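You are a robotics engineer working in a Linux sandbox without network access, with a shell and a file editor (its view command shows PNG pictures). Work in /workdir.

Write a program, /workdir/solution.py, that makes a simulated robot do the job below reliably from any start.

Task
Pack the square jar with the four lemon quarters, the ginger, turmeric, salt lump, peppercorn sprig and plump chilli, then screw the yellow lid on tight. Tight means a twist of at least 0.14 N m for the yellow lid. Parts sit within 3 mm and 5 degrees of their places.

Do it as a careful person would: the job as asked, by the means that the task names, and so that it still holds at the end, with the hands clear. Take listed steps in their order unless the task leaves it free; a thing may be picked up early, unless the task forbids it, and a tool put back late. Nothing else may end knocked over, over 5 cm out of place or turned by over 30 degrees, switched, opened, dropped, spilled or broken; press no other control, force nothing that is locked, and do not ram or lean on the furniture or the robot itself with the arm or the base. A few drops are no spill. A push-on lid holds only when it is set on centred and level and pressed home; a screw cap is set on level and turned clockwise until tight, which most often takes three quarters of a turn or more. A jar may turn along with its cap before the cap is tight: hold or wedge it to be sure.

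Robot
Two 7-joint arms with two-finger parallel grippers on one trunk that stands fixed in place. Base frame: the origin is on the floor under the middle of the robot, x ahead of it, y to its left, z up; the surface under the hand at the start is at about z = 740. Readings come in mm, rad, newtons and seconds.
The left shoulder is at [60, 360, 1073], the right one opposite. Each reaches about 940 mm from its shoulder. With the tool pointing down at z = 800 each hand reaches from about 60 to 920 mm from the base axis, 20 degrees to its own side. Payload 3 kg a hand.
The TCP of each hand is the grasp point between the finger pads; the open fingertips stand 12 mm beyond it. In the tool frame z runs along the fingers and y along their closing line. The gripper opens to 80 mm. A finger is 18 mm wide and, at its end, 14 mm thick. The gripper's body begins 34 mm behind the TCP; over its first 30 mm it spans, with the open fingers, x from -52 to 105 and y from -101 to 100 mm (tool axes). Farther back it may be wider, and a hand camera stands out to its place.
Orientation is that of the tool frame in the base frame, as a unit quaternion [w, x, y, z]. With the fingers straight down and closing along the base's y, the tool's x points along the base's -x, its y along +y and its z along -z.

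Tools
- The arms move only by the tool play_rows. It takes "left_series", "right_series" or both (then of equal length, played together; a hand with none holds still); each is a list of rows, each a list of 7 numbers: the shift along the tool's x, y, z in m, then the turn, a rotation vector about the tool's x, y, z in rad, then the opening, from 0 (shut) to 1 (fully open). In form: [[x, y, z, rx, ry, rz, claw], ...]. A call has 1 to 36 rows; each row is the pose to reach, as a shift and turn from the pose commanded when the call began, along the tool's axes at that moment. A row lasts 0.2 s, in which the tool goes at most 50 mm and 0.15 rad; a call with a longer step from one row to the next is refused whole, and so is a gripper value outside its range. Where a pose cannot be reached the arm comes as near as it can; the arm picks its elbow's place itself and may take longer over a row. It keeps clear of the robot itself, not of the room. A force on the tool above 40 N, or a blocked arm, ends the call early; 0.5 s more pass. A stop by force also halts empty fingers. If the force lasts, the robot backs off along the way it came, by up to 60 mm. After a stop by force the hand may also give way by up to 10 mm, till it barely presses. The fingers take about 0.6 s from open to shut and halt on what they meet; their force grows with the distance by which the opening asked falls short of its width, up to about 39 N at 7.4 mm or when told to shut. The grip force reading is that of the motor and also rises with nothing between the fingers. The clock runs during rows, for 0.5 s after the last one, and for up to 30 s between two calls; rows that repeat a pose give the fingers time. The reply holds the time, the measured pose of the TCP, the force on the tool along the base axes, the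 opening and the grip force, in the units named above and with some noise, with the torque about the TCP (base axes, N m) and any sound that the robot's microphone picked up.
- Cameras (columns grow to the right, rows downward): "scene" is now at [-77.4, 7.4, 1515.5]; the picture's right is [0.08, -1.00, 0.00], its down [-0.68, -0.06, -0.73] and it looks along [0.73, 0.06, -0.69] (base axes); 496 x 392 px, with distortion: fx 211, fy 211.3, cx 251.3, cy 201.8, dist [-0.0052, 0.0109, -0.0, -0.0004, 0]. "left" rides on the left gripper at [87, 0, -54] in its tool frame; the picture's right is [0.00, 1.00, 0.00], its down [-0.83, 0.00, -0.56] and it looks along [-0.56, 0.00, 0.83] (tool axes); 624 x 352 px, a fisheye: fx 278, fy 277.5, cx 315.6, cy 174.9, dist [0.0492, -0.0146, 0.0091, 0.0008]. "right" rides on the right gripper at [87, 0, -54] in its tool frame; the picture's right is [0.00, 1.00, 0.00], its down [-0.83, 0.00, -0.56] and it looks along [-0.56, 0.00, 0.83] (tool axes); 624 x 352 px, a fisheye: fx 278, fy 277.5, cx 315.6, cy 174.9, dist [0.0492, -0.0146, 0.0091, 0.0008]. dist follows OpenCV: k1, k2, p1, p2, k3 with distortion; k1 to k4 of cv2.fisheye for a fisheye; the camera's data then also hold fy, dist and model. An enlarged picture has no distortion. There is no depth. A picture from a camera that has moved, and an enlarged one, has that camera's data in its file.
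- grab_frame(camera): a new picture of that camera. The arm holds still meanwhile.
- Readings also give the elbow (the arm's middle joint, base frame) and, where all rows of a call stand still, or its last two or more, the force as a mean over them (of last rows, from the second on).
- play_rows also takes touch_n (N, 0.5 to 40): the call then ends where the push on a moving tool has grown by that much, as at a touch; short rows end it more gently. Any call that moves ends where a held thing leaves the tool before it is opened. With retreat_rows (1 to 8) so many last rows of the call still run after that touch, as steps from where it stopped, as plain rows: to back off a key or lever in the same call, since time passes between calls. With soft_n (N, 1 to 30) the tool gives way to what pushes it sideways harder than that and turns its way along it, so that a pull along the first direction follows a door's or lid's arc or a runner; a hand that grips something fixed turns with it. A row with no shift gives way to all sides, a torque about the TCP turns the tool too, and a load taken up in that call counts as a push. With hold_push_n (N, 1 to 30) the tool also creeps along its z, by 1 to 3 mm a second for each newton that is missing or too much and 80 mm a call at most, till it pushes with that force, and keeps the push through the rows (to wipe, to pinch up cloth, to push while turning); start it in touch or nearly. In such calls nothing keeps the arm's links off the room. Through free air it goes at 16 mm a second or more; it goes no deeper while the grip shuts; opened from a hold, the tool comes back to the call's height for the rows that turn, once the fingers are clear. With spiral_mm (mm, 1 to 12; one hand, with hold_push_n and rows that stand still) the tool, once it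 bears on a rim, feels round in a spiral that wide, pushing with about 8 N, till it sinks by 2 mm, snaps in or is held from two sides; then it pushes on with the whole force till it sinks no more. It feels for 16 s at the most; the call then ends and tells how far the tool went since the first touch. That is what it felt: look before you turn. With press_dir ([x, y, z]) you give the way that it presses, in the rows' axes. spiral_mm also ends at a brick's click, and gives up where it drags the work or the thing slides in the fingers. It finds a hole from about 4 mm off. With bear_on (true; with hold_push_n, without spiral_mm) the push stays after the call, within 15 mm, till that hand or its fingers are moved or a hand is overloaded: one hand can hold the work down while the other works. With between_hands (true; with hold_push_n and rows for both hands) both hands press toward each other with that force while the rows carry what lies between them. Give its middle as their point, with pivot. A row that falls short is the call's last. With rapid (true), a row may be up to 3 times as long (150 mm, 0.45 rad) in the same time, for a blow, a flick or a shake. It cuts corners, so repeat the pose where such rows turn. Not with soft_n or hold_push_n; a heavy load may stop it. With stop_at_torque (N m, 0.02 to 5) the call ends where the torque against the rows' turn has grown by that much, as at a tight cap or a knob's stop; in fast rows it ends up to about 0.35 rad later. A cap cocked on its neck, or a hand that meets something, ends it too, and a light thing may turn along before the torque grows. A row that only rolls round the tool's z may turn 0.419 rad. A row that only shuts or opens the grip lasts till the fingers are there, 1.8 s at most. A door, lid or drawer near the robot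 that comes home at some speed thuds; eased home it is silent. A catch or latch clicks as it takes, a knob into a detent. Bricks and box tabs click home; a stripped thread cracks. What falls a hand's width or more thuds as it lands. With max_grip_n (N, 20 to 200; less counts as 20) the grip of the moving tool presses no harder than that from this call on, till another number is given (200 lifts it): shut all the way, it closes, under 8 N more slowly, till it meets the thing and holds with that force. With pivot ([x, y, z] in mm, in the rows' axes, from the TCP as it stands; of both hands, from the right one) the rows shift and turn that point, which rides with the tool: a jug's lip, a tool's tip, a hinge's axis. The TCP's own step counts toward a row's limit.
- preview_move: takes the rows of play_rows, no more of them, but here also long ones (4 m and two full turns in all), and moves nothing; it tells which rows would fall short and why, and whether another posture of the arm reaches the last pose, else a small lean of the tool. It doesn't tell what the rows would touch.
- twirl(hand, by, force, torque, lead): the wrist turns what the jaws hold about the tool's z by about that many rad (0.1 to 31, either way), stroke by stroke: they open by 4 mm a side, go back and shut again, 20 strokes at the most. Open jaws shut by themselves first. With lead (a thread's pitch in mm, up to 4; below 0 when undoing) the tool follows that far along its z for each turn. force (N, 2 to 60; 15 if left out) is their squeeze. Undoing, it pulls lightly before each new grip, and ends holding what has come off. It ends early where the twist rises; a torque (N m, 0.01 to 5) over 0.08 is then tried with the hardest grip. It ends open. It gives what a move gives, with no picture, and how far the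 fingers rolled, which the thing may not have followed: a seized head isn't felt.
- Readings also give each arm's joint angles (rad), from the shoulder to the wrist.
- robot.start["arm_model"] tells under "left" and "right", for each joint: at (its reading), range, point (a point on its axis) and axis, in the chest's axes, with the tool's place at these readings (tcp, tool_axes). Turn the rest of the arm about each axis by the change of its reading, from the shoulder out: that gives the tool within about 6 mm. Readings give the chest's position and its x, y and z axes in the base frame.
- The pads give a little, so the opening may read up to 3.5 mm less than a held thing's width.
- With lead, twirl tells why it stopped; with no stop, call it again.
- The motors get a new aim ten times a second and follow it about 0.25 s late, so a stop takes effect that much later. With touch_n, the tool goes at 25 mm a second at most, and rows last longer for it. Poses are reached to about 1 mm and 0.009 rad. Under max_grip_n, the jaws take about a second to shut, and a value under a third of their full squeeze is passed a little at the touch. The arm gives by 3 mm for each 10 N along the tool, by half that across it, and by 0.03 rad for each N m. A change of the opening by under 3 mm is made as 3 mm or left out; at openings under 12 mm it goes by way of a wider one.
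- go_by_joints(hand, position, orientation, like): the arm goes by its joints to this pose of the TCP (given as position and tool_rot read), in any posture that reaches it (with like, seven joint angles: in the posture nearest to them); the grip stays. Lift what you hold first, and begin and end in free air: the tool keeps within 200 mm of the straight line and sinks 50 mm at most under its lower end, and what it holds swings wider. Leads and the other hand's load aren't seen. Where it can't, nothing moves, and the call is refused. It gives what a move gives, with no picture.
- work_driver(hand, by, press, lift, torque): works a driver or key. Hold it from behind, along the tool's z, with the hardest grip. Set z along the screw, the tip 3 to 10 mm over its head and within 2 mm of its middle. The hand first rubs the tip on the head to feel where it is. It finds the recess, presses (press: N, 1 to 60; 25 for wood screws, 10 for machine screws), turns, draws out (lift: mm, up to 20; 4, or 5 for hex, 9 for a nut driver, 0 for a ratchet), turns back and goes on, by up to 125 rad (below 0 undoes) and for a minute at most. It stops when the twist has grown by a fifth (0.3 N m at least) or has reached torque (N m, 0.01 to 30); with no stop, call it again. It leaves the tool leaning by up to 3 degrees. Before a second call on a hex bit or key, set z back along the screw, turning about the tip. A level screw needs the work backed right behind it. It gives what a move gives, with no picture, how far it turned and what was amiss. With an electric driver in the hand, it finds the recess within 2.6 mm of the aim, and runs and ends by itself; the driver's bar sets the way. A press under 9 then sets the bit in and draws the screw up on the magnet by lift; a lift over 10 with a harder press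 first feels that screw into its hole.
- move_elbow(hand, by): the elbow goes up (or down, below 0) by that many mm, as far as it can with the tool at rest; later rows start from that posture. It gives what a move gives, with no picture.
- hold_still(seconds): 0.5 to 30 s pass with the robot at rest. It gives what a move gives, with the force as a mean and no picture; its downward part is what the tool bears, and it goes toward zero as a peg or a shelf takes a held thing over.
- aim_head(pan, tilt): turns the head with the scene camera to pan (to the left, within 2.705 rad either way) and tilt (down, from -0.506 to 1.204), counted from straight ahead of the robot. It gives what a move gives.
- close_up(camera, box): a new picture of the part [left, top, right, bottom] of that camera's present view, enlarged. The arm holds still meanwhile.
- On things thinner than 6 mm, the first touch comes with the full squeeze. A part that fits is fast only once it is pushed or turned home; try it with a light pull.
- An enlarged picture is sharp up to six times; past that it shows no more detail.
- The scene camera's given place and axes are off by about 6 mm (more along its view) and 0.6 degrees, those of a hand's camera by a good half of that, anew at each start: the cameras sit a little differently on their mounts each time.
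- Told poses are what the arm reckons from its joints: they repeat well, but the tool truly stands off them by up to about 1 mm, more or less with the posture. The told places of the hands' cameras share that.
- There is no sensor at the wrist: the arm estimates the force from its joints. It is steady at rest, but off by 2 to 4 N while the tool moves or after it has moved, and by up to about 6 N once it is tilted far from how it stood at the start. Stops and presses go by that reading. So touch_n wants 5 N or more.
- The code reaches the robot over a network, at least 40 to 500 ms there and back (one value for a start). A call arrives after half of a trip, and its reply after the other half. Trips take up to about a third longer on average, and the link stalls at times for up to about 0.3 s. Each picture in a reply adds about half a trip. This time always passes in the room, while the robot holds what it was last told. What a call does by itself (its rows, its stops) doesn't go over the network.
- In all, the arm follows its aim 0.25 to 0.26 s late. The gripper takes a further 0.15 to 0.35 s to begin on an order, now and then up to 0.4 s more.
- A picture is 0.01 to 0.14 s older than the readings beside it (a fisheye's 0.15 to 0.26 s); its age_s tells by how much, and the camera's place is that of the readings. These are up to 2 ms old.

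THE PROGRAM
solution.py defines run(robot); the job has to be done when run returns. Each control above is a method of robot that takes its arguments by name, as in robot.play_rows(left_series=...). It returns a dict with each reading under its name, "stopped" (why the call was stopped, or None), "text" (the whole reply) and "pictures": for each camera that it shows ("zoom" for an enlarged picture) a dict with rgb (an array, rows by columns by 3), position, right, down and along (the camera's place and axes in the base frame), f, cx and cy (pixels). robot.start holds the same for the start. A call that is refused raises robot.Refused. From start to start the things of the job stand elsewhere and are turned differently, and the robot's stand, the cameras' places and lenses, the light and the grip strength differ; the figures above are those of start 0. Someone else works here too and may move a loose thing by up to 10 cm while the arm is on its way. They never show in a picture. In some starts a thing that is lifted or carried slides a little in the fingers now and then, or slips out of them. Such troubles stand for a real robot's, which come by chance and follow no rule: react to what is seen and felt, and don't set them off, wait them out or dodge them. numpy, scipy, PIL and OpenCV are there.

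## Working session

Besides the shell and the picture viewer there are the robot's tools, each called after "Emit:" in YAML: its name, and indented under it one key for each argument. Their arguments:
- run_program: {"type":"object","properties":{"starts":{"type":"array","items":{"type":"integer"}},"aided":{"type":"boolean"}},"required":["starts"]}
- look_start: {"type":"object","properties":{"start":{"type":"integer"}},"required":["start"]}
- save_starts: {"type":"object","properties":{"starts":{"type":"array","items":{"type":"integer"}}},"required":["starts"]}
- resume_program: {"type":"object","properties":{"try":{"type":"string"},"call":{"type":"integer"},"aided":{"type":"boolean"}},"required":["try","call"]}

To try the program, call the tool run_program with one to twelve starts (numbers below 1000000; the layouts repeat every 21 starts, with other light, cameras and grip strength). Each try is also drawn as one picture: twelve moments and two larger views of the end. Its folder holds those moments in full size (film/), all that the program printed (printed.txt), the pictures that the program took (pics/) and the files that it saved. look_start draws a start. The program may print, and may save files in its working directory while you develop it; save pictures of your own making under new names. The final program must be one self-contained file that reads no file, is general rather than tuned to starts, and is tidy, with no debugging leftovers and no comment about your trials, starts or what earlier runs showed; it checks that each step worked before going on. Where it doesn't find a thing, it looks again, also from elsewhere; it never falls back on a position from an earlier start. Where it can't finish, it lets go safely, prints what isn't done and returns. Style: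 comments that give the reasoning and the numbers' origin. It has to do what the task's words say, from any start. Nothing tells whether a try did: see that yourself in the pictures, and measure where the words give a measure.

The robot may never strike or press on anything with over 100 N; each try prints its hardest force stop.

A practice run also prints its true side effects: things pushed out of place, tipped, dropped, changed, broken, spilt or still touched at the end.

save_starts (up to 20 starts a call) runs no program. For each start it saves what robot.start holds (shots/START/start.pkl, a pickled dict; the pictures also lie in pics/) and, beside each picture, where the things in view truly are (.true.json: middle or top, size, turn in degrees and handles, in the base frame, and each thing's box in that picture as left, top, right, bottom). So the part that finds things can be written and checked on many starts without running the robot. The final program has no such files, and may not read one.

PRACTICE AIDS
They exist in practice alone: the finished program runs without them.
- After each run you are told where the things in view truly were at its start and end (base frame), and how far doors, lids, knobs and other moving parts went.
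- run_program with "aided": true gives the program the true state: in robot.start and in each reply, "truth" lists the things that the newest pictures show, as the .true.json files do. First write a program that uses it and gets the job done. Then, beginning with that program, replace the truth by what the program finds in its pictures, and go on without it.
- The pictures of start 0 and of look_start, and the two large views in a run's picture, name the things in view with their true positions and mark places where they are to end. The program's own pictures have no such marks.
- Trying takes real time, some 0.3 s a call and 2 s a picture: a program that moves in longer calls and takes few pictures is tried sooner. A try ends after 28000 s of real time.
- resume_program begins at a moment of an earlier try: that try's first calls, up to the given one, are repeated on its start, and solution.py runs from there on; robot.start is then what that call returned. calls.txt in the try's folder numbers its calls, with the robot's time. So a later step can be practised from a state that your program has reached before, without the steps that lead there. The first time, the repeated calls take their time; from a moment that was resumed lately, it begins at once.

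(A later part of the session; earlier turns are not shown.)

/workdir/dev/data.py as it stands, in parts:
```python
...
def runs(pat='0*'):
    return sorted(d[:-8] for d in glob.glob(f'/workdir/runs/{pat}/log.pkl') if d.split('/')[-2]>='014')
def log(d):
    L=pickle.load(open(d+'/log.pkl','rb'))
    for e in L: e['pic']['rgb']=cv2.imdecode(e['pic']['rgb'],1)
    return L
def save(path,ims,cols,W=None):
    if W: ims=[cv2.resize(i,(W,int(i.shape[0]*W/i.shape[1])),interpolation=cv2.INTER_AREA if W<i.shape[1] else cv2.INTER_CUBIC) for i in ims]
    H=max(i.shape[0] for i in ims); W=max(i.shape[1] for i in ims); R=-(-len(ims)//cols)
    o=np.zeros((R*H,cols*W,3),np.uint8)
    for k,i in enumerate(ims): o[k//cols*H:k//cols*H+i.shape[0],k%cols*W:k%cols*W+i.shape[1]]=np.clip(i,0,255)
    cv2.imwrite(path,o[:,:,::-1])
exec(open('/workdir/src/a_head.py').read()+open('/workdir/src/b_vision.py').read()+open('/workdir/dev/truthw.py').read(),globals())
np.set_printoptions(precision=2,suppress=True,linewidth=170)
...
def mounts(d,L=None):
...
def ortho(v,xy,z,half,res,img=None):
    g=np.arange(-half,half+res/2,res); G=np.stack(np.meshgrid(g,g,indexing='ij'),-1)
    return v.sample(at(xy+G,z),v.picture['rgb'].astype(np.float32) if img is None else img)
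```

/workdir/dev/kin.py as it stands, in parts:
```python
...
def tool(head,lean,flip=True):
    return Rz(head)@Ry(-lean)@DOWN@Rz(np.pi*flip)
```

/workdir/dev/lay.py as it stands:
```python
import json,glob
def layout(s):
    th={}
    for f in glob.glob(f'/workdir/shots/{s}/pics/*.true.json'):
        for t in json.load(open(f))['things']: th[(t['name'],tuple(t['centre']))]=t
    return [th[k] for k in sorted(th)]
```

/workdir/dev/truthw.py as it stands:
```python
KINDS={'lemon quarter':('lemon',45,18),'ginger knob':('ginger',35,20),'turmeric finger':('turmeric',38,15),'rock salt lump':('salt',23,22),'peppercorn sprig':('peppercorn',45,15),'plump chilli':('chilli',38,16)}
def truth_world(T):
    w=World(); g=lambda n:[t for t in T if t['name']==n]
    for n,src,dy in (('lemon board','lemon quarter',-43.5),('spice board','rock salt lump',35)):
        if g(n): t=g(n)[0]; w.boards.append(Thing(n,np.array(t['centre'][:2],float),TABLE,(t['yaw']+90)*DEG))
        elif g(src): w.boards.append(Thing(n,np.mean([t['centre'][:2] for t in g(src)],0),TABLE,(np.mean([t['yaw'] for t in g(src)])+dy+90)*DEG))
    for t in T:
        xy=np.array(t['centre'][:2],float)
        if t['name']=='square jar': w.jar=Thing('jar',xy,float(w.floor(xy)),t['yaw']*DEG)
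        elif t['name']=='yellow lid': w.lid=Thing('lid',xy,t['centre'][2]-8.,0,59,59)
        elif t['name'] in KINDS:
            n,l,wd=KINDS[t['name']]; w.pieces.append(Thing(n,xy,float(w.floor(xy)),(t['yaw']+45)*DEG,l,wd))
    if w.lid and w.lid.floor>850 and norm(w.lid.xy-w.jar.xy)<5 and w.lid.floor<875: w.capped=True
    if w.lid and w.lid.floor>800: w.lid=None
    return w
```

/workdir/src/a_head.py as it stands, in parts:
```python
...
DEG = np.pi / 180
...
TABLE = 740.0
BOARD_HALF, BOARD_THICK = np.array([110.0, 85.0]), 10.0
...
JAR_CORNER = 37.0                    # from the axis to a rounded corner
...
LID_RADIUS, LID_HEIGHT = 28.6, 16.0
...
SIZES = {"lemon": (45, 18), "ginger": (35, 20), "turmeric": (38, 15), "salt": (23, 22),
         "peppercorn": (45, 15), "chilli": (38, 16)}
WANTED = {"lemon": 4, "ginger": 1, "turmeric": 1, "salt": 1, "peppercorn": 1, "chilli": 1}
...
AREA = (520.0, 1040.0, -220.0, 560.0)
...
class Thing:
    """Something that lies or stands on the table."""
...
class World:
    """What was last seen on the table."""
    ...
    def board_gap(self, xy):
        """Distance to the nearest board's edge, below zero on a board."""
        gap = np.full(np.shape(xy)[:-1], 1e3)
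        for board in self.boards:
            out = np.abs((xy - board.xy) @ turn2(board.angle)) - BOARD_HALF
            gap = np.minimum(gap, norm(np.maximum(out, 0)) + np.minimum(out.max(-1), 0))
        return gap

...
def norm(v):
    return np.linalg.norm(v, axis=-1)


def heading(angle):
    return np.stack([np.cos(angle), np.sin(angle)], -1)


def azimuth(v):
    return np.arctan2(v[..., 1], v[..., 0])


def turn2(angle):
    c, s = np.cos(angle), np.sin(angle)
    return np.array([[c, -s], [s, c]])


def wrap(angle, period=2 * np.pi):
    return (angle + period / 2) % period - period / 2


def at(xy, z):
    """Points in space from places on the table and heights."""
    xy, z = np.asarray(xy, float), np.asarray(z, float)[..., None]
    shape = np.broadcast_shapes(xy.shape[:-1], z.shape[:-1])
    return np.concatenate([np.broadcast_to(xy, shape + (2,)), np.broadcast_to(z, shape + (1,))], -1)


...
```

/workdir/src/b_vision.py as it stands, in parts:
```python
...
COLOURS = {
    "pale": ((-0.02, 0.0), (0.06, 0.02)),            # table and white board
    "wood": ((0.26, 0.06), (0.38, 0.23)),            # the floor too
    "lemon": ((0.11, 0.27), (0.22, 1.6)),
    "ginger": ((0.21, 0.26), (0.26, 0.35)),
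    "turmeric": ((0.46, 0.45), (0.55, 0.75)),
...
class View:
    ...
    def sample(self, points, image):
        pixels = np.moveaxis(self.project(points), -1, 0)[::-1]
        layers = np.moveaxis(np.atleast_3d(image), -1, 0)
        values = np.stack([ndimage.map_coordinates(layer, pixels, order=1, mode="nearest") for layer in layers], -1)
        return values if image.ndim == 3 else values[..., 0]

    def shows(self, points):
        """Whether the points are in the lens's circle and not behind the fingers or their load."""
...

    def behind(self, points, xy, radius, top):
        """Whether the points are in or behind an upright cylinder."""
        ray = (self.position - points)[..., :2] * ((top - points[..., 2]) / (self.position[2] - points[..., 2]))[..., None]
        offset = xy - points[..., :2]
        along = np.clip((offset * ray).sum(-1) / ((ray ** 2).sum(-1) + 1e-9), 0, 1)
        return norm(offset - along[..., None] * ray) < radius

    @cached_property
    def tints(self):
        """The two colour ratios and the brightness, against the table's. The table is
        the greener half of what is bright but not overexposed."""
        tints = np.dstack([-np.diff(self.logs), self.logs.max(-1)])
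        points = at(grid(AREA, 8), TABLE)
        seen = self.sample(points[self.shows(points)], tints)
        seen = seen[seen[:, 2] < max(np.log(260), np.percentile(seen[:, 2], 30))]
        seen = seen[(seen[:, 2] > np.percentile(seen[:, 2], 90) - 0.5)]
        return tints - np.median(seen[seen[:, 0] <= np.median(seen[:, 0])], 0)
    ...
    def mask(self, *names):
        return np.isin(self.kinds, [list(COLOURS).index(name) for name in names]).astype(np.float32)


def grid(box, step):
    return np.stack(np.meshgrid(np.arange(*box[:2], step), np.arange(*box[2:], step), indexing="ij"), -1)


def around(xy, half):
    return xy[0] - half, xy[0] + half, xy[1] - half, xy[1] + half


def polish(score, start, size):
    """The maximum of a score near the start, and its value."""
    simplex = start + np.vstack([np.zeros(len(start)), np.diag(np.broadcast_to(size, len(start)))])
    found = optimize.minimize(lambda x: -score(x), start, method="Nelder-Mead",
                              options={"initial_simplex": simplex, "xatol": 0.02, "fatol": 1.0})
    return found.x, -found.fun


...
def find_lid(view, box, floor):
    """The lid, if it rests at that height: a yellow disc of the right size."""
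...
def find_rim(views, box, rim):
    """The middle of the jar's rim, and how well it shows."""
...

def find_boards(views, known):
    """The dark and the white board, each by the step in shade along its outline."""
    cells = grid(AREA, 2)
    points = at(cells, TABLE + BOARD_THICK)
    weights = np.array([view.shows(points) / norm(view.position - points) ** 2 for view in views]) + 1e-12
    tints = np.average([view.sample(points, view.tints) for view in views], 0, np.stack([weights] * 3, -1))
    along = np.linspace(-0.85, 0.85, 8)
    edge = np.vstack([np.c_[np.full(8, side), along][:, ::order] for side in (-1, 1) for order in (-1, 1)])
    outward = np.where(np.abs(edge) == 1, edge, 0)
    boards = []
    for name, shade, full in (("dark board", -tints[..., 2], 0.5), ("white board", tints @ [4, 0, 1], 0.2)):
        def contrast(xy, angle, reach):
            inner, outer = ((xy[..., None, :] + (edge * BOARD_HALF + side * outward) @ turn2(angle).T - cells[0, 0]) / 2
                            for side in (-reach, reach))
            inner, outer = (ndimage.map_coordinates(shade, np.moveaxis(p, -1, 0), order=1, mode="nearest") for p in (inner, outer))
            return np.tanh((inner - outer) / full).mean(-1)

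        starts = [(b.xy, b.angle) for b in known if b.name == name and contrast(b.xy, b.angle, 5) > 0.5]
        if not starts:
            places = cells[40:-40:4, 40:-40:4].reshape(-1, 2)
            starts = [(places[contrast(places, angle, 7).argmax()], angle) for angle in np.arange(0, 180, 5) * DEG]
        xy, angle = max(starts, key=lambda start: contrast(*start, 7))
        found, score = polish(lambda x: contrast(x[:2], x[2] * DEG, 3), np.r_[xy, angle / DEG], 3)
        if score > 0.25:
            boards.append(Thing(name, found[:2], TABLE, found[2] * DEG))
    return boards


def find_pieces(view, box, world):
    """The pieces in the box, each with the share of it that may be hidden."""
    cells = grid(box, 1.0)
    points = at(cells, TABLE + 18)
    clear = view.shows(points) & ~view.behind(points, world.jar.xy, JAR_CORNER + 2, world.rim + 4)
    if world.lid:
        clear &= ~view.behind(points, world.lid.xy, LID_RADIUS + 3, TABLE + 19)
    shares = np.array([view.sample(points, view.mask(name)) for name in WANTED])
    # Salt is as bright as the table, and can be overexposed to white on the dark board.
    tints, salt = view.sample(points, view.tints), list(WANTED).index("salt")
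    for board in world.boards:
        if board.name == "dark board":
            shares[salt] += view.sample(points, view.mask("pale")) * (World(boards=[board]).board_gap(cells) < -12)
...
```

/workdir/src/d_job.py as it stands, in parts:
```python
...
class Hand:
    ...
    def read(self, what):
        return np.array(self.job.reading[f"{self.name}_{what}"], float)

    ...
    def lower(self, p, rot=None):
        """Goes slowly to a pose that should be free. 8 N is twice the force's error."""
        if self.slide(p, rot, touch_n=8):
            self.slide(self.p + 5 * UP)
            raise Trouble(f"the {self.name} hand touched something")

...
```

View /tmp/a.png

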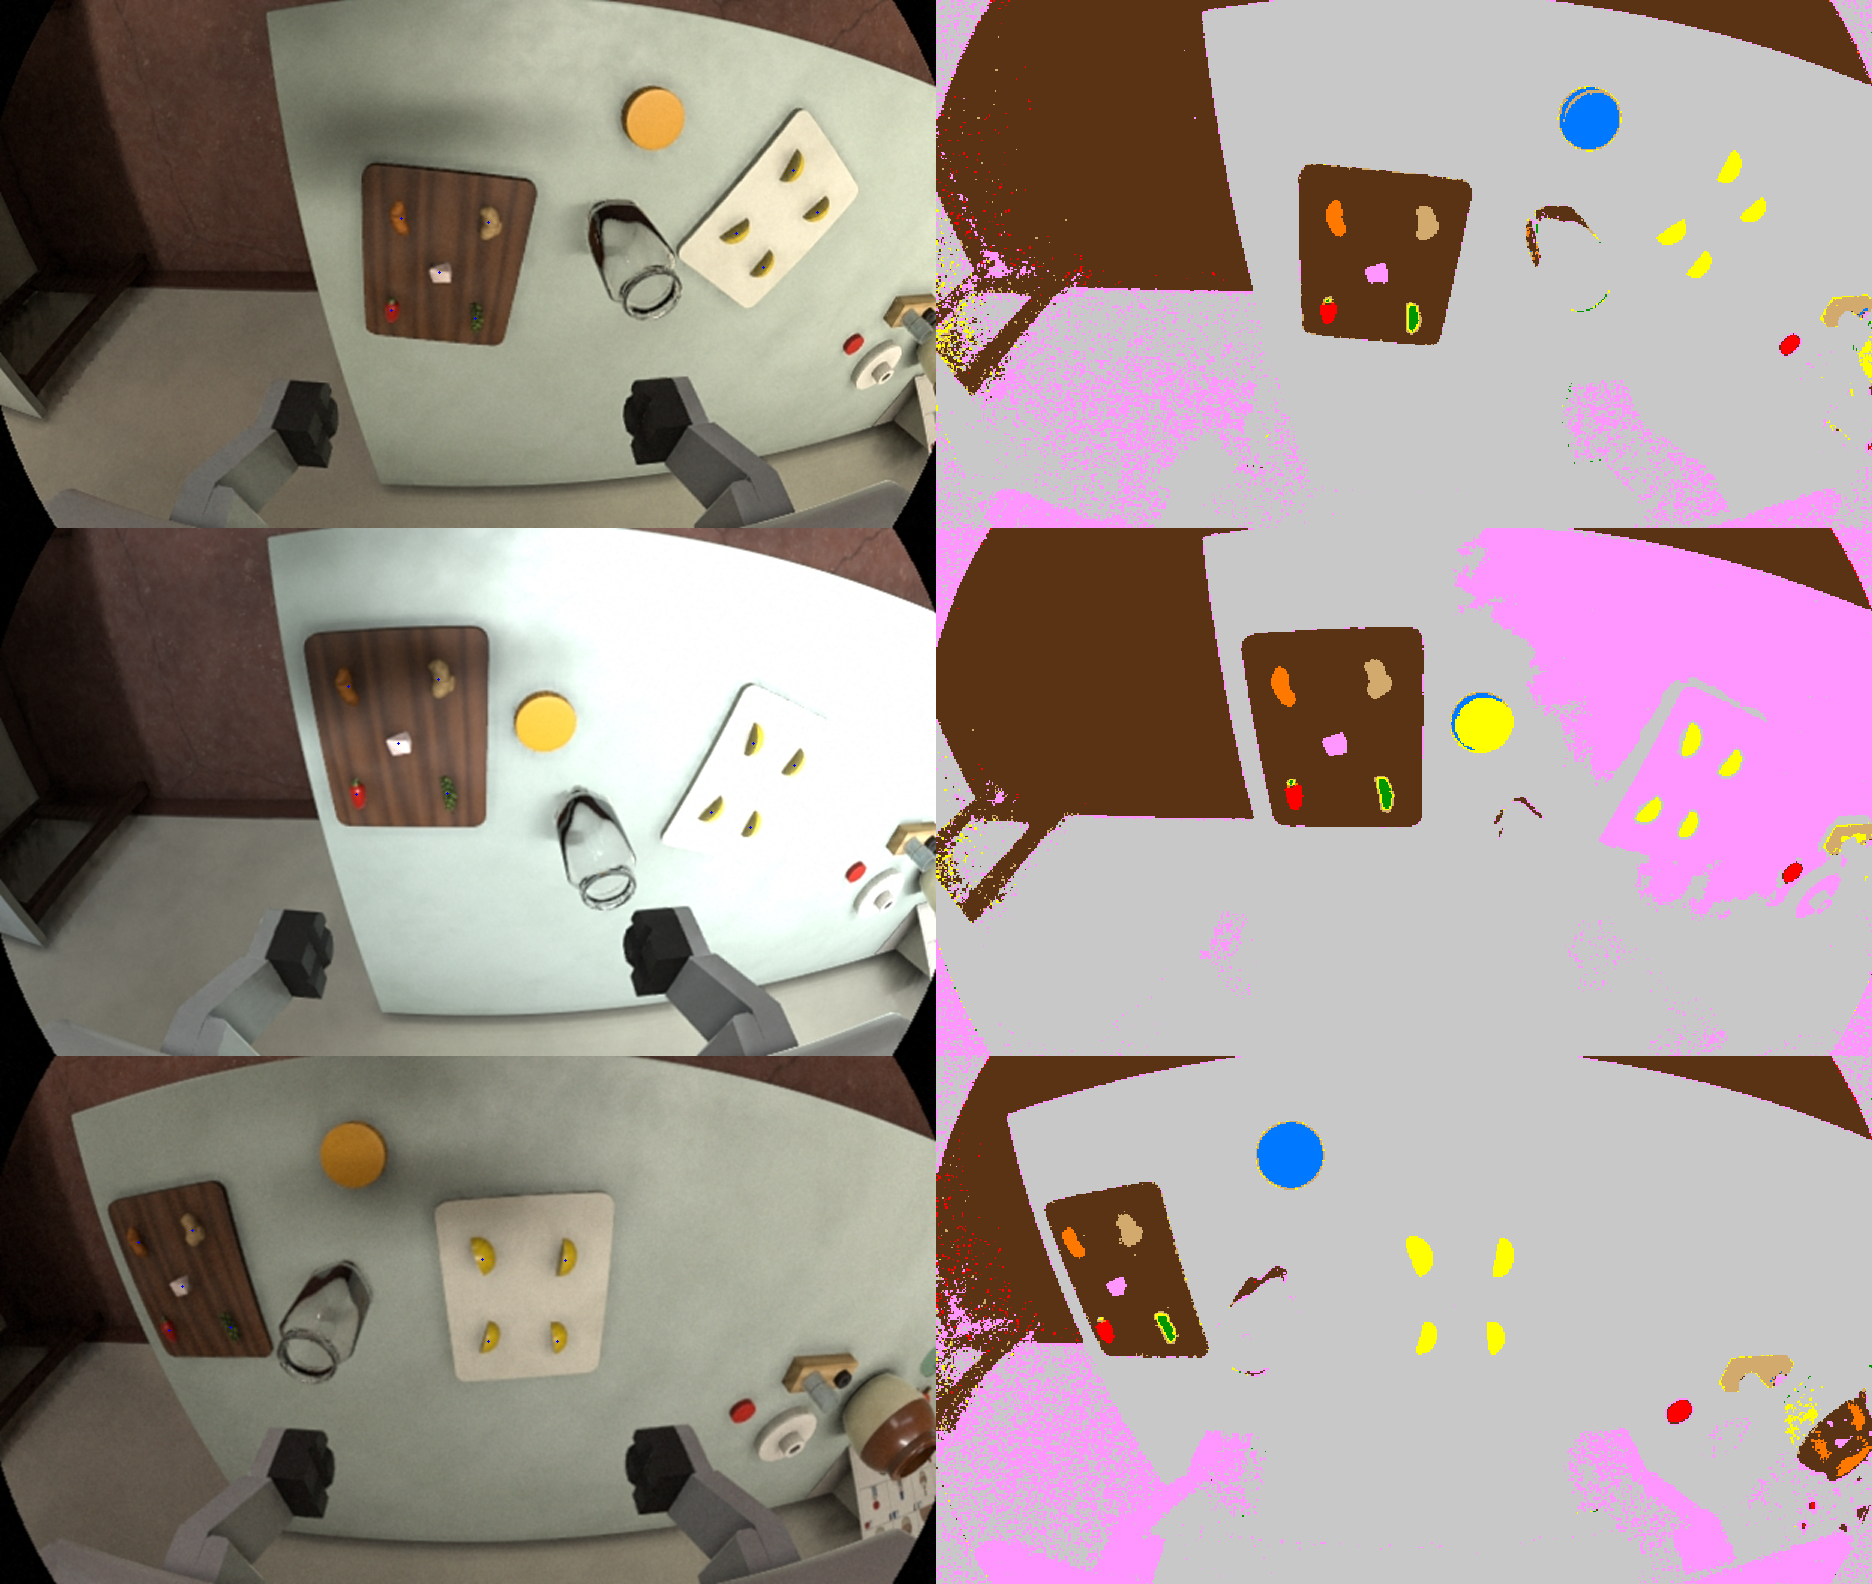

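```bash
cd /workdir; python - <<'E'
s=open('src/b_vision.py').read()
a=s.index('    def behind('); b=s.index('    @cached_property\n    def tints')
s=s[:a]+'''    def crosses(self, points, xy, radius, top):
        """Whether the lines of sight to the points run through a cylinder on the table."""
        slant = (points - self.position)[..., :2] / (self.position[2] - points[..., 2:])
        offset, ray = xy - self.position[:2] - slant * (self.position[2] - top), slant * (top - TABLE)
        along = np.clip((offset * ray).sum(-1) / ((ray ** 2).sum(-1) + 1e-9), 0, 1)
        return norm(offset - along[..., None] * ray) < radius

'''+s[b:]
a=s.index('def find_boards')
s=s[:a]+'''def find_boards(views, known):
    """The dark and the white board, each by the step in shade along its outline.
    The white one is only a little brighter and redder than the table."""
    cells = grid(AREA, 2)
    points = at(cells, TABLE + BOARD_THICK)
    weights = np.array([view.shows(points) / norm(view.position - points) ** 4 for view in views]) + 1e-20
    wood = np.average([view.sample(points, view.mask("wood")) for view in views], 0, weights)
    white = np.average([view.sample(points, view.mask("pale", "salt") * (view.tints @ [4, 0, 1]) / 0.2)
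                        for view in views], 0, weights)
    along = np.linspace(-0.85, 0.85, 8)
    edge = np.vstack([np.c_[np.full(8, side), along][:, ::order] for side in (-1, 1) for order in (-1, 1)])
    outward = np.where(np.abs(edge) == 1, edge, 0)
    boards = []
    for name, shade in (("dark board", 2 * wood), ("white board", white)):
        def contrast(xy, angle, reach):
            inner, outer = ((xy[..., None, :] + (edge * BOARD_HALF + side * outward) @ turn2(angle).T - cells[0, 0]) / 2
                            for side in (-reach, reach))
            inner, outer = (ndimage.map_coordinates(shade, np.moveaxis(p, -1, 0), order=1, mode="nearest") for p in (inner, outer))
            return np.tanh(inner - outer).mean(-1) - (World(boards=boards).board_gap(xy) < BOARD_HALF[1] - 5)

        starts = [(b.xy, b.angle) for b in known if b.name == name and contrast(b.xy, b.angle, 5) > 0.5]
        if not starts:
            places = cells[40:-40:4, 40:-40:4].reshape(-1, 2)
            starts = [(places[contrast(places, angle, 7).argmax()], angle) for angle in np.arange(0, 180, 5) * DEG]
        xy, angle = max(starts, key=lambda start: contrast(*start, 7))
        found, score = polish(lambda x: contrast(x[:2], x[2] * DEG, 3), np.r_[xy, angle / DEG], 3)
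        if score > 0.25:
            boards.append(Thing(name, found[:2], TABLE, found[2] * DEG, score))
    return boards


def find_pieces(view, box, world):
    """The pieces in the box, each with how much this view of it is to be doubted."""
    cells = grid(box, 1.0)
    points = at(cells, TABLE + 18)
    clear = view.shows(points) & ~view.crosses(points, world.jar.xy, JAR_CORNER + 2, world.rim + 8)
    if world.lid:
        clear &= ~view.crosses(points, world.lid.xy, LID_RADIUS + 3, world.lid.floor + LID_HEIGHT)
    shares = {name: view.sample(points, view.mask(name)) for name in COLOURS}
    shares["lemon"] += shares["lid"]
    # Salt can be overexposed to white. That tells it from the dark board, but not from the table.
    dark = World(boards=[b for b in world.boards if b.name == "dark board"]).board_gap(cells) < -6
    light = view.sample(points, view.tints[..., 2])
    shares["salt"] = (shares["salt"] + shares["pale"] * dark) * (light > -0.7)
    shares = np.array([shares[name] * clear for name in WANTED])
    labels, count = ndimage.label(ndimage.gaussian_filter(shares.sum(0), 2) > 0.5)
    found = []
    for label in range(1, count + 1):
        blob = labels == label
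        # The sprig is all edge, and on wood its edges blur to the colour of lemon or ginger.
        name = list(WANTED)[np.argmax(shares[:, blob].sum(1) * [3 if name == "peppercorn" else 1 for name in WANTED])]
        length, width = SIZES[name]
        fill = blob.sum() / (length * width)
        if not 0.3 < fill < 2.2 or blob[[0, -1]].any() or blob[:, [0, -1]].any():
            continue
        # Seen at a slant, a piece seems to lie farther off and to be stretched that way.
        xy = cells[blob].mean(0)
        slant = (xy - view.position[:2]) / (view.position[2] - points[0, 0, 2])
        floor = float(world.floor(xy))
        spread, axes = np.linalg.eigh(np.cov(cells[blob].T) - 12 * np.outer(slant, slant))
        cut = (ndimage.binary_dilation(blob, iterations=3) & ~clear).any()
        piece = Thing(name, xy + slant * (points[0, 0, 2] - floor - 8), floor, azimuth(axes[:, 1]), length, width)
        piece.dbg = fill, np.sqrt(np.abs(spread)) * 4
        found.append((piece, norm(slant) + 2 * cut))
    return found
'''
open('src/b_vision.py','w').write(s)
E
cat > dev/v4.py <<'E'
import sys,time; sys.path.insert(0,'/workdir/dev')
from data import *
from lay import layout
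for d in runs():
    L=log(d); M=mounts(d,L); W=truth_world(layout(int(d.split('start')[1])))
    vs=[view(L[i],M[L[i]['cam']]) for i in(0,4,1,5)]
    xy,sc=find_rim(vs[:2],AREA,868)
    w=World(Thing('jar',xy),find_lid(vs[0],AREA,740),boards=find_boards(vs[:2],[]))
    print(d,[(b.name,b.xy-t.xy,round(wrap(b.angle-t.angle,np.pi)/DEG),round(float(b.length),2)) for b,t in zip(w.boards,W.boards[::-1])])
    for v,tag in zip(vs,('Lf','Rf','Lo','Ro')):
        out=[]
        for p,db in find_pieces(v,(540,1000,-200,540),w):
            t=min(W.pieces,key=lambda t:norm(t.xy-p.xy)); cut=db>2
            if norm(t.xy-p.xy)>20 or t.name!=p.name: out.append('FALSE %s %s %.1f%s'%(p.name,p.xy.round(),p.dbg[0],'c'*int(cut)))
            else: out.append('%s %.0f/%.0f %.1f%s'%(p.name[:3],norm(t.xy-p.xy),wrap(p.angle-t.angle,np.pi)/DEG,p.dbg[0],'c'*int(cut)))
        print('   ',tag,' | '.join(sorted(out)))
E
python dev/v4.py
```

```text
/workdir/runs/014_start0 [('dark board', array([-2.43,  0.97]), 0, 0.94), ('white board', array([-1.42,  0.09]), 0, 0.96)]
    Lf chi 2/-7 1.2 | gin 2/5 1.1 | lem 2/1 0.8 | lem 3/2 0.8 | lem 3/2 0.8 | lem 3/2 0.9 | pep 1/-1 1.3 | sal 1/24 1.0 | tur 2/3 1.3
    Rf chi 1/-4 1.0 | gin 2/15 0.9 | lem 1/-4 1.0 | lem 2/-7 1.1 | lem 2/2 1.1 | lem 3/2 1.1 | pep 1/3 1.1 | sal 3/23 0.9 | tur 2/1 0.9
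    Lo chi 1/-3 1.4 | gin 7/27 0.5c | lem 3/1 0.7 | lem 3/2 0.8 | lem 4/-0 0.9 | lem 4/-1 0.8 | pep 1/3 1.2 | sal 2/11 0.9 | tur 2/6 1.3
    Ro chi 1/-4 0.9 | gin 3/14 0.9 | lem 0/-3 1.0 | lem 0/-6 1.0 | lem 1/-6 1.0 | lem 2/-2 0.9 | pep 1/3 0.8 | sal 2/-10 0.7 | tur 2/4 0.9
/workdir/runs/014_start1 [('dark board', array([-2.08,  0.88]), 0, 0.86), ('white board', array([-2.62, -5.17]), 1, 0.93)]
    Lf chi 12/-11 1.4 | gin 7/-1 1.2 | lem 3/2 0.8 | lem 4/1 0.8 | lem 5/1 0.8 | lem 6/3 0.8 | pep 16/-24 0.7c | sal 12/26 1.1 | tur 15/1 1.5
    Rf chi 1/-5 1.0 | gin 3/12 0.9 | lem 2/-1 1.0 | lem 3/-4 1.1 | lem 3/3 1.0 | lem 3/5 1.1 | pep 2/4 1.1 | sal 1/49 1.0 | tur 3/2 1.0
    Lo FALSE lemon [656.  89.] 0.5c | chi 13/-6 1.3 | lem 7/-0 0.7 | lem 8/-0 0.8 | lem 8/0 0.8 | lem 8/1 0.8 | pep 10/1 1.2c | tur 10/4 1.2
    Ro chi 1/-5 0.9 | gin 2/16 0.9 | lem 0/-2 0.9 | lem 1/-2 1.0 | lem 1/-3 1.0 | lem 2/-9 1.1 | pep 1/3 0.8 | sal 1/-11 0.7 | tur 3/2 0.9
/workdir/runs/015_start11 [('dark board', array([-1.,  1.]), 0, 0.93), ('white board', array([2.81, 5.42]), 0, 0.85)]
    Lf chi 2/-9 1.4 | gin 2/6 1.1 | lem 3/2 0.8 | lem 3/3 0.8 | lem 4/2 0.8 | lem 5/-0 0.8 | pep 2/-0 1.3 | sal 1/15 1.0 | tur 1/4 1.4
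    Rf chi 2/-5 1.0 | gin 2/13 0.9 | pep 2/2 1.0 | sal 2/19 0.9 | tur 2/2 1.0
    Lo FALSE salt [ 756. -167.] 2.1c | chi 2/-2 1.5 | gin 2/16 1.2c | lem 4/-0 0.8 | lem 5/-1 0.8 | lem 5/0 0.7 | lem 5/0 0.7 | pep 1/-5 1.1c | sal 4/5 0.8 | tur 6/13 0.9c
    Ro chi 2/-5 1.0 | gin 2/11 0.9 | lem 1/-3 0.9 | lem 3/-1 0.9 | lem 3/-1 1.0 | pep 2/2 0.8 | sal 2/-16 0.5 | tur 2/3 0.9
/workdir/runs/015_start16 [('dark board', array([-1.68, -0.07]), 0, 0.94), ('white board', array([0.43, 6.47]), 1, 0.69)]
    Lf chi 1/-8 1.2 | gin 3/9 1.1 | lem 4/-3 1.0 | lem 4/0 0.8 | lem 4/1 0.8 | lem 5/-3 0.9 | pep 3/-2 0.9c | sal 4/34 1.0 | tur 4/1 1.3
    Rf chi 2/-5 1.0 | gin 3/13 0.9 | lem 2/2 1.0 | lem 2/5 1.0 | lem 3/3 0.9 | lem 3/4 1.0 | pep 1/3 1.0 | sal 2/-17 0.9 | tur 2/2 0.9
    Lo chi 1/-5 1.4 | lem 3/1 0.9 | lem 3/2 0.8 | lem 4/0 0.9 | lem 4/3 0.9 | pep 2/1 1.3 | sal 3/12 0.8 | tur 3/6 1.4
    Ro chi 0/-7 1.0 | gin 3/11 0.9 | lem 2/-0 0.9 | lem 2/2 0.9 | lem 3/-2 0.9 | pep 1/2 0.9 | sal 0/-12 0.7 | tur 3/1 0.9
/workdir/runs/015_start2 [('dark board', array([-0.69, -0.07]), 1, 0.93), ('white board', array([-0.96,  5.9 ]), 0, 0.91)]
    Lf FALSE salt [ 702. -139.] 1.5 | chi 2/-4 1.4 | gin 2/10 1.1 | lem 2/-10 1.2 | lem 3/-1 1.0 | lem 4/-0 0.9 | lem 4/-7 1.1 | pep 2/2 1.3 | sal 4/11 0.9 | tur 5/5 1.3
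    Rf chi 1/-5 1.0 | gin 2/12 0.9 | lem 5/5 1.0 | lem 5/8 1.1 | lem 7/0 1.0 | lem 7/5 1.0 | pep 1/3 1.0 | sal 1/10 0.9 | tur 3/6 0.9
    Lo FALSE salt [ 734. -133.] 1.1c | chi 3/0 1.4 | lem 3/0 0.9 | lem 4/-0 0.8 | lem 4/-0 0.8c | lem 4/2 0.8 | pep 2/3 1.2 | sal 5/2 0.9
    Ro chi 1/-6 0.9 | gin 3/13 0.9 | lem 2/3 1.0 | lem 2/5 1.0 | lem 4/7 1.0 | pep 0/3 0.9 | sal 1/-13 0.8 | tur 3/2 0.9
/workdir/runs/015_start3 [('dark board', array([-3.06,  0.77]), -1, 0.94), ('white board', array([-0.8, -1.3]), 0, 0.96)]
    Lf FALSE salt [ 775. -163.] 1.5 | chi 1/-12 1.3 | gin 0/9 1.2 | lem 3/2 0.8 | lem 4/0 0.8 | lem 5/-1 0.9 | lem 5/-2 0.9 | pep 1/-1 1.3 | sal 3/17 1.0 | tur 4/5 1.3
    Rf chi 3/-6 1.0 | gin 3/10 0.9 | lem 1/4 0.9 | lem 1/4 1.1 | lem 1/5 1.1 | lem 2/3 1.1 | pep 1/0 1.0 | sal 1/17 0.9 | tur 2/1 1.0
    Lo FALSE salt [ 771. -163.] 1.8c | chi 0/1 1.5 | gin 1/25 1.1c | lem 3/-0 0.7 | lem 3/0 0.8 | lem 3/0 0.8 | lem 3/0 0.9 | pep 0/1 1.3 | sal 5/-6 0.9 | tur 5/17 0.9c
    Ro chi 2/-5 1.0 | gin 3/12 0.9 | lem 2/-1 0.9 | lem 3/-3 0.9 | lem 3/0 1.0 | lem 4/-5 1.0 | pep 1/2 0.8 | sal 3/-11 0.6 | tur 2/2 0.9
/workdir/runs/015_start4 [('dark board', array([-2.2 ,  0.48]), 0, 0.89), ('white board', array([-0.02, -0.14]), 0, 0.95)]
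    Lf chi 4/-11 1.4 | gin 2/9 1.2 | lem 3/2 0.7 | lem 4/-1 0.8 | lem 4/-1 0.9 | lem 4/0 0.8 | pep 5/-5 0.8c | sal 3/19 1.0 | tur 2/2 1.4
    Rf chi 0/-6 1.0 | gin 2/11 1.0 | lem 1/4 1.0 | lem 2/4 0.9 | lem 2/5 1.0 | lem 2/5 1.0 | pep 0/2 1.1 | sal 2/35 0.9 | tur 3/2 1.0
    Lo chi 2/-5 1.4 | gin 5/1 0.8c | lem 3/1 0.7 | lem 3/1 0.9 | lem 4/1 0.8 | lem 4/2 0.8 | pep 1/3 1.2 | sal 5/-3 0.8 | tur 4/6 1.4
    Ro chi 1/-6 1.0 | gin 1/13 0.9 | lem 0/1 1.0 | lem 1/-1 0.9 | lem 1/-4 1.0 | lem 6/16 0.5c | pep 1/1 0.8 | sal 1/-11 0.8 | tur 3/2 0.9
/workdir/runs/015_start5 [('dark board', array([-1.67, -0.08]), 0, 0.9), ('white board', array([-1.53, -0.02]), 0, 0.94)]
    Lf chi 3/-6 1.3 | gin 1/10 1.1 | lem 4/-1 0.8 | lem 4/1 0.8 | lem 5/-2 0.9 | lem 5/-4 1.0 | pep 1/2 1.2 | sal 2/13 0.9 | tur 2/2 1.4
    Rf chi 2/-4 1.0 | gin 1/12 0.9 | lem 4/2 1.0 | lem 4/4 1.0 | lem 6/3 0.9 | lem 7/7 1.0 | pep 1/2 1.0 | sal 2/5 0.9 | tur 3/4 0.9
    Lo FALSE salt [ 740. -127.] 1.2c | chi 2/1 1.4 | lem 3/1 0.8 | lem 3/1 0.9 | lem 4/-0 0.8 | lem 4/2 0.9 | sal 3/-8 0.8
    Ro chi 1/-4 0.9 | gin 2/15 0.9 | lem 2/-2 0.9 | lem 2/-3 1.0 | lem 4/4 1.0 | pep 1/3 0.9 | sal 2/-20 0.8 | tur 3/3 0.9
/workdir/runs/015_start7 [('dark board', array([-1.57,  0.01]), 0, 0.95), ('white board', array([1.09, 0.01]), -1, 0.63)]
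    Lf FALSE salt [ 654. -106.] 1.1 | chi 1/-5 1.2 | gin 1/10 1.0 | lem 3/-1 0.8 | lem 4/-2 0.8 | lem 4/-3 0.8 | lem 4/-5 0.9 | pep 1/1 1.2 | sal 2/17 0.9 | tur 2/4 1.3
    Rf chi 1/-5 0.9 | gin 3/12 0.8 | lem 1/4 1.0 | lem 2/6 1.0 | lem 3/0 0.9 | lem 3/4 1.0 | pep 1/3 0.9 | sal 2/5 0.9 | tur 2/2 0.9
    Lo chi 2/-2 1.4 | lem 1/0 0.7 | lem 2/-2 0.7 | lem 2/0 0.8 | lem 3/-0 0.7 | sal 5/-0 0.8
    Ro FALSE salt [586.   2.] 0.8 | chi 1/-6 0.9 | gin 3/14 0.9 | lem 1/1 1.0 | lem 1/4 1.0 | lem 2/-2 1.0 | pep 1/3 0.8 | sal 1/-14 0.8 | tur 2/3 0.9
/workdir/runs/015_start8 [('dark board', array([-3.06,  1.21]), -1, 0.94), ('white board', array([ 0.  , -1.13]), 0, 0.96)]
    Lf FALSE salt [838. -85.] 1.2 | chi 3/-6 1.2 | gin 0/8 1.1 | lem 2/-1 0.8 | lem 2/1 0.8 | lem 2/1 0.8 | lem 3/1 0.8 | pep 3/0 1.3 | sal 2/35 1.0 | tur 3/2 1.2
    Rf chi 2/-5 1.0 | gin 3/13 0.9 | lem 3/-1 1.0 | lem 3/-4 0.9 | lem 3/-6 1.0 | lem 3/1 1.1 | pep 1/2 1.0 | sal 2/9 0.9 | tur 3/1 0.9
    Lo FALSE salt [ 739. -133.] 1.5c | chi 2/-4 1.4 | gin 1/9 1.2 | lem 3/1 0.8 | lem 4/-1 1.0 | lem 4/1 0.8 | lem 4/3 0.9 | pep 6/16 0.7c | sal 5/9 0.9 | tur 3/3 1.2c
    Ro chi 0/-5 0.9 | gin 3/12 0.9 | lem 3/-5 1.0 | lem 4/-3 0.9 | lem 5/-6 1.0 | lem 7/32 0.5c | pep 0/1 0.8 | sal 2/-10 0.6 | tur 2/2 0.8
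```

```bash
cd /workdir; cat > dev/v5.py <<'E'
import sys,time; sys.path.insert(0,'/workdir/dev')
from data import *
from lay import layout
ims=[]
PAL=np.array([[200,200,200],[90,50,20],[255,255,0],[210,170,110],[255,120,0],[255,150,255],[0,150,0],[255,0,0],[0,120,255]])
for d,i,xy in ((runs()[4],0,(702,-139)),(runs()[5],0,(775,-163)),(runs()[8],0,(654,-106)),(runs()[9],1,(739,-133)),(runs()[8],5,(586,2))):
    L=log(d); M=mounts(d,L)
    v=view(L[i],M[L[i]['cam']])
    ims+=[ortho(v,np.array(xy),758,120,.7),ortho(v,np.array(xy),758,120,.7,PAL[v.kinds].astype(np.float32))]
save('/tmp/a.png',ims[::2]+ims[1::2],5)
E
python dev/v5.py
```

```text
(no output)
```

View /tmp/a.png

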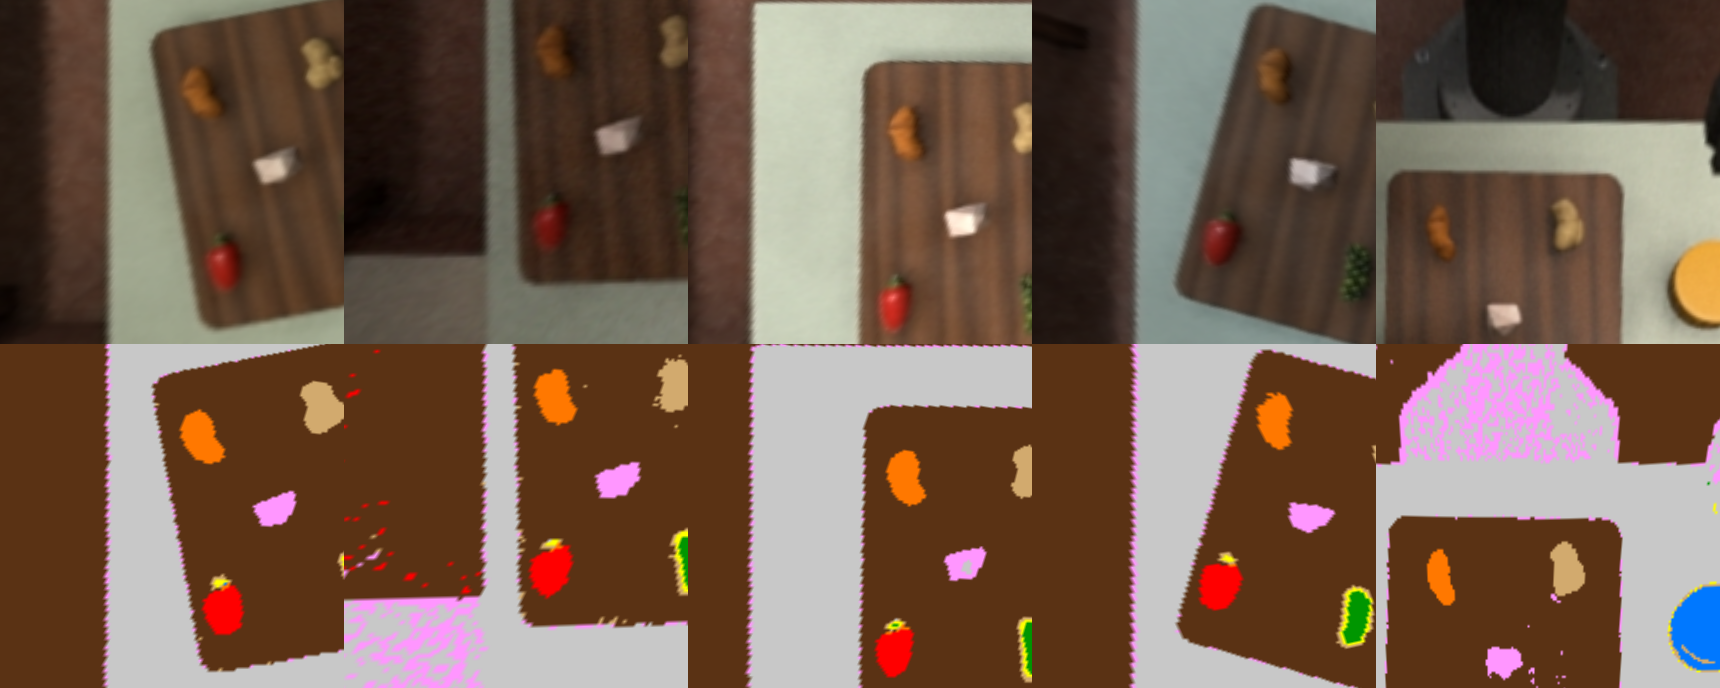

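```bash
cd /workdir; python - <<'E'
s=open('src/b_vision.py').read()
a=s.index('def find_pieces')
s=s[:a]+'''def blobs(share):
    """The patches where the share is over a half, without slivers under 7 mm."""
    mask = (ndimage.gaussian_filter(share, 2) > 0.5).astype(np.uint8)
    labels, count = ndimage.label(cv2.morphologyEx(mask, cv2.MORPH_OPEN, cv2.getStructuringElement(cv2.MORPH_ELLIPSE, (7, 7))))
    return [labels == label for label in range(1, count + 1)]


def find_pieces(view, box, world):
    """The pieces in the box, each with how much this view of it is to be doubted."""
    cells = grid(box, 1.0)
    points = at(cells, TABLE + BOARD_THICK + 8)
    slants = (cells - view.position[:2]) / (view.position[2] - points[..., 2:])
    clear = view.shows(points) & ~view.crosses(points, world.jar.xy, JAR_CORNER + 2, world.rim + 8)
    if world.lid:
        clear &= ~view.crosses(points, world.lid.xy, LID_RADIUS + 3, world.lid.floor + LID_HEIGHT)
    shares = {name: view.sample(points, view.mask(name)) * clear for name in COLOURS}
    shares["lemon"] += shares["lid"]
    # Salt can be overexposed to white. That tells it from the dark board, but not from the table.
    dark = World(boards=[b for b in world.boards if b.name == "dark board"]).board_gap(cells + 8 * slants) < -4
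    shares["salt"] = (shares["salt"] + shares["pale"] * dark) * (view.sample(points, view.tints[..., 2]) > -0.7)
    found = []
    for blob in blobs(shares["salt"]) + blobs(sum(shares[name] for name in WANTED if name != "salt")):
        # The sprig is all edge, and on wood its edges blur to the colour of lemon or ginger.
        name = max(WANTED, key=lambda name: shares[name][blob].sum() * (3 if name == "peppercorn" else 1))
        length, width = SIZES[name]
        fill = blob.sum() / (length * width)
        if not 0.3 < fill < 2.2 or blob[[0, -1]].any() or blob[:, [0, -1]].any():
            continue
        # Seen at a slant, a piece seems stretched that way, and farther off if it lies lower.
        xy, slant = cells[blob].mean(0), slants[blob].mean(0)
        floor = float(world.floor(xy + 8 * slant))
        spread, axes = np.linalg.eigh(np.cov(cells[blob].T) - 12 * np.outer(slant, slant))
        cut = (ndimage.binary_dilation(blob, iterations=3) & ~clear).any()
        piece = Thing(name, xy + slant * (TABLE + BOARD_THICK - floor), floor, azimuth(axes[:, 1]), length, width)
        piece.dbg = fill, np.sqrt(np.abs(spread)) * 4
        found.append((piece, norm(slant) + 2 * cut))
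    return found
'''
open('src/b_vision.py','w').write(s)
E
python dev/v4.py | grep -n -e FALSE -e start11 -A0
cat > dev/v6.py <<'E'
import sys,time; sys.path.insert(0,'/workdir/dev')
from data import *
from lay import layout
R={}
for d in runs():
    L=log(d); M=mounts(d,L); W0=truth_world(layout(int(d.split('start')[1])))
    vs=[view(L[i],M[L[i]['cam']]) for i in(0,4)]
    B=find_boards(vs,[])
    for i,e in enumerate(L):
        if e['tags'][1]!='fetch': continue
        v=view(e,M[e['cam']]); W=truth_world([t for x in e['all'].values() for t in x]); W.boards=B
        t=min(W.pieces+[W.lid],key=lambda t:norm(t.xy-v.tcp[:2]))
        if norm(t.xy-v.tcp[:2])>10: continue
        k='hi' if v.tcp[2]>950 else 'lo'
        if t.name=='lid':
            l=find_lid(v,around(t.xy,70),740)
            R.setdefault((t.name,k),[]).append((d[-7:],e['cam'],None if l is None else (l.xy-t.xy,0,0,0))); continue
        F=find_pieces(v,around(t.xy,50),W); F=[f for f in F if f[0].name==t.name]
        if not F: R.setdefault((t.name,k),[]).append((d[-7:],i,None)); continue
        p,db=min(F,key=lambda f:norm(f[0].xy-t.xy))
        f=heading(azimuth(v.tool[:2,0]))
        R.setdefault((t.name,k),[]).append((d[-7:],e['cam'],(np.array([f,[-f[1],f[0]]])@(p.xy-t.xy),wrap(p.angle-t.angle,np.pi)/DEG,p.dbg[0],db)))
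for k in sorted(R):
    G=[r[2] for r in R[k] if r[2]]
    E=np.array([np.r_[g[0],g[1:]] for g in G])
    print(k,len(G),'miss',[r[:2] for r in R[k] if not r[2]],'mean',E.mean(0),'sd',E.std(0),'max',np.abs(E).max(0))
E
python dev/v6.py
```

```text
9:    Lo FALSE lemon [655.  90.] 0.4c | chi 13/-6 1.3 | lem 7/-1 0.7 | lem 8/0 0.8 | lem 8/0 0.8 | lem 8/1 0.8 | pep 10/1 1.2c | tur 10/4 1.2
--
11:/workdir/runs/015_start11 [('dark board', array([-1.,  1.]), 0, 0.93), ('white board', array([2.81, 5.42]), 0, 0.85)]
12:    Lf FALSE salt [775. 392.] 0.3 | chi 2/-9 1.4 | gin 2/5 1.1 | lem 3/1 0.8 | lem 3/2 0.8 | lem 4/2 0.8 | lem 5/-0 0.8 | pep 2/0 1.3 | sal 1/15 1.0 | tur 1/5 1.4
('chilli', 'hi') 10 miss [] mean [ 0.64  0.33 -5.8   0.88  0.16] sd [0.47 0.55 0.92 0.02 0.01] max [1.44 1.74 7.38 0.91 0.17]
('chilli', 'lo') 10 miss [] mean [ 0.39  0.29 -6.2   0.84  0.31] sd [0.43 0.37 0.85 0.03 0.01] max [1.31 1.1  7.67 0.89 0.34]
('ginger', 'hi') 10 miss [] mean [-0.2   0.44 13.94  0.89  0.16] sd [0.48 1.76 1.26 0.03 0.02] max [ 1.28  2.47 15.89  0.94  0.18]
('ginger', 'lo') 10 miss [] mean [-1.36  0.41 13.07  0.92  0.32] sd [0.5  1.96 1.62 0.03 0.04] max [ 2.25  2.46 15.99  0.98  0.36]
('lemon', 'hi') 40 miss [] mean [0.53 0.99 0.29 0.78 0.16] sd [0.88 2.98 1.08 0.03 0.03] max [1.94 6.28 2.4  0.89 0.27]
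('lemon', 'lo') 40 miss [] mean [0.44 0.66 0.6  0.75 0.32] sd [0.83 3.13 1.83 0.04 0.07] max [2.15 4.94 6.86 0.96 0.58]
('lid', 'hi') 10 miss [] mean [-0.22 -0.02  0.    0.    0.  ] sd [1.09 0.77 0.   0.   0.  ] max [2.57 1.38 0.   0.   0.  ]
('lid', 'lo') 9 miss [] mean [-0.4   0.04  0.    0.    0.  ] sd [0.33 0.25 0.   0.   0.  ] max [1.1  0.55 0.   0.   0.  ]
('peppercorn', 'hi') 10 miss [] mean [-0.38  0.13  2.74  0.86  0.15] sd [0.55 0.58 1.34 0.04 0.03] max [1.13 1.43 5.07 0.93 0.18]
('peppercorn', 'lo') 10 miss [] mean [-1.02  0.26  2.93  0.79  0.29] sd [0.66 0.4  0.6  0.03 0.06] max [1.87 0.82 4.03 0.83 0.35]
('salt', 'hi') 10 miss [] mean [-4.    0.12 -6.86  0.98  0.27] sd [ 3.66  1.67 25.79  0.27  0.04] max [10.51  3.97 73.6   1.63  0.32]
('salt', 'lo') 10 miss [] mean [-3.57 -0.29 -9.02  0.75  0.56] sd [2.09 1.06 7.58 0.1  0.09] max [ 7.29  2.28 23.04  0.87  0.66]
('turmeric', 'hi') 10 miss [] mean [-0.23  0.73  2.75  0.84  0.17] sd [0.41 2.59 1.02 0.01 0.01] max [0.8  3.47 4.97 0.86 0.18]
('turmeric', 'lo') 10 miss [] mean [-1.07  0.37  2.94  0.91  0.32] sd [0.47 2.5  0.42 0.03 0.02] max [2.02 2.92 3.54 0.97 0.35]
```

```bash
cd /workdir; cat > dev/v5.py <<'E'
import sys,time; sys.path.insert(0,'/workdir/dev')
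from data import *
from lay import layout
ims=[];im2=[]
PAL=np.array([[200,200,200],[90,50,20],[255,255,0],[210,170,110],[255,120,0],[255,150,255],[0,150,0],[255,0,0],[0,120,255]])
for d in runs():
    L=log(d); M=mounts(d,L)
    for i,e in enumerate(L):
        if e['tags'][1]!='fetch': continue
        v=view(e,M[e['cam']]); W=truth_world([t for x in e['all'].values() for t in x])
        t=min(W.pieces+[W.lid],key=lambda t:norm(t.xy-v.tcp[:2]))
        if t.name!='salt': continue
        a,b=ortho(v,t.xy,758,45,.5),ortho(v,t.xy,758,45,.5,PAL[v.kinds].astype(np.float32)*(1-.5*(v.tints[...,2:]<-.7)).astype(np.float32))
        for x in(a,b): x[88:93,88:93]=(0,0,255)
        (ims if v.tcp[2]>950 else im2).append(np.vstack([a,b]))
save('/tmp/a.png',ims+im2,10)
E
python dev/v5.py
```

```text
(no output)
```

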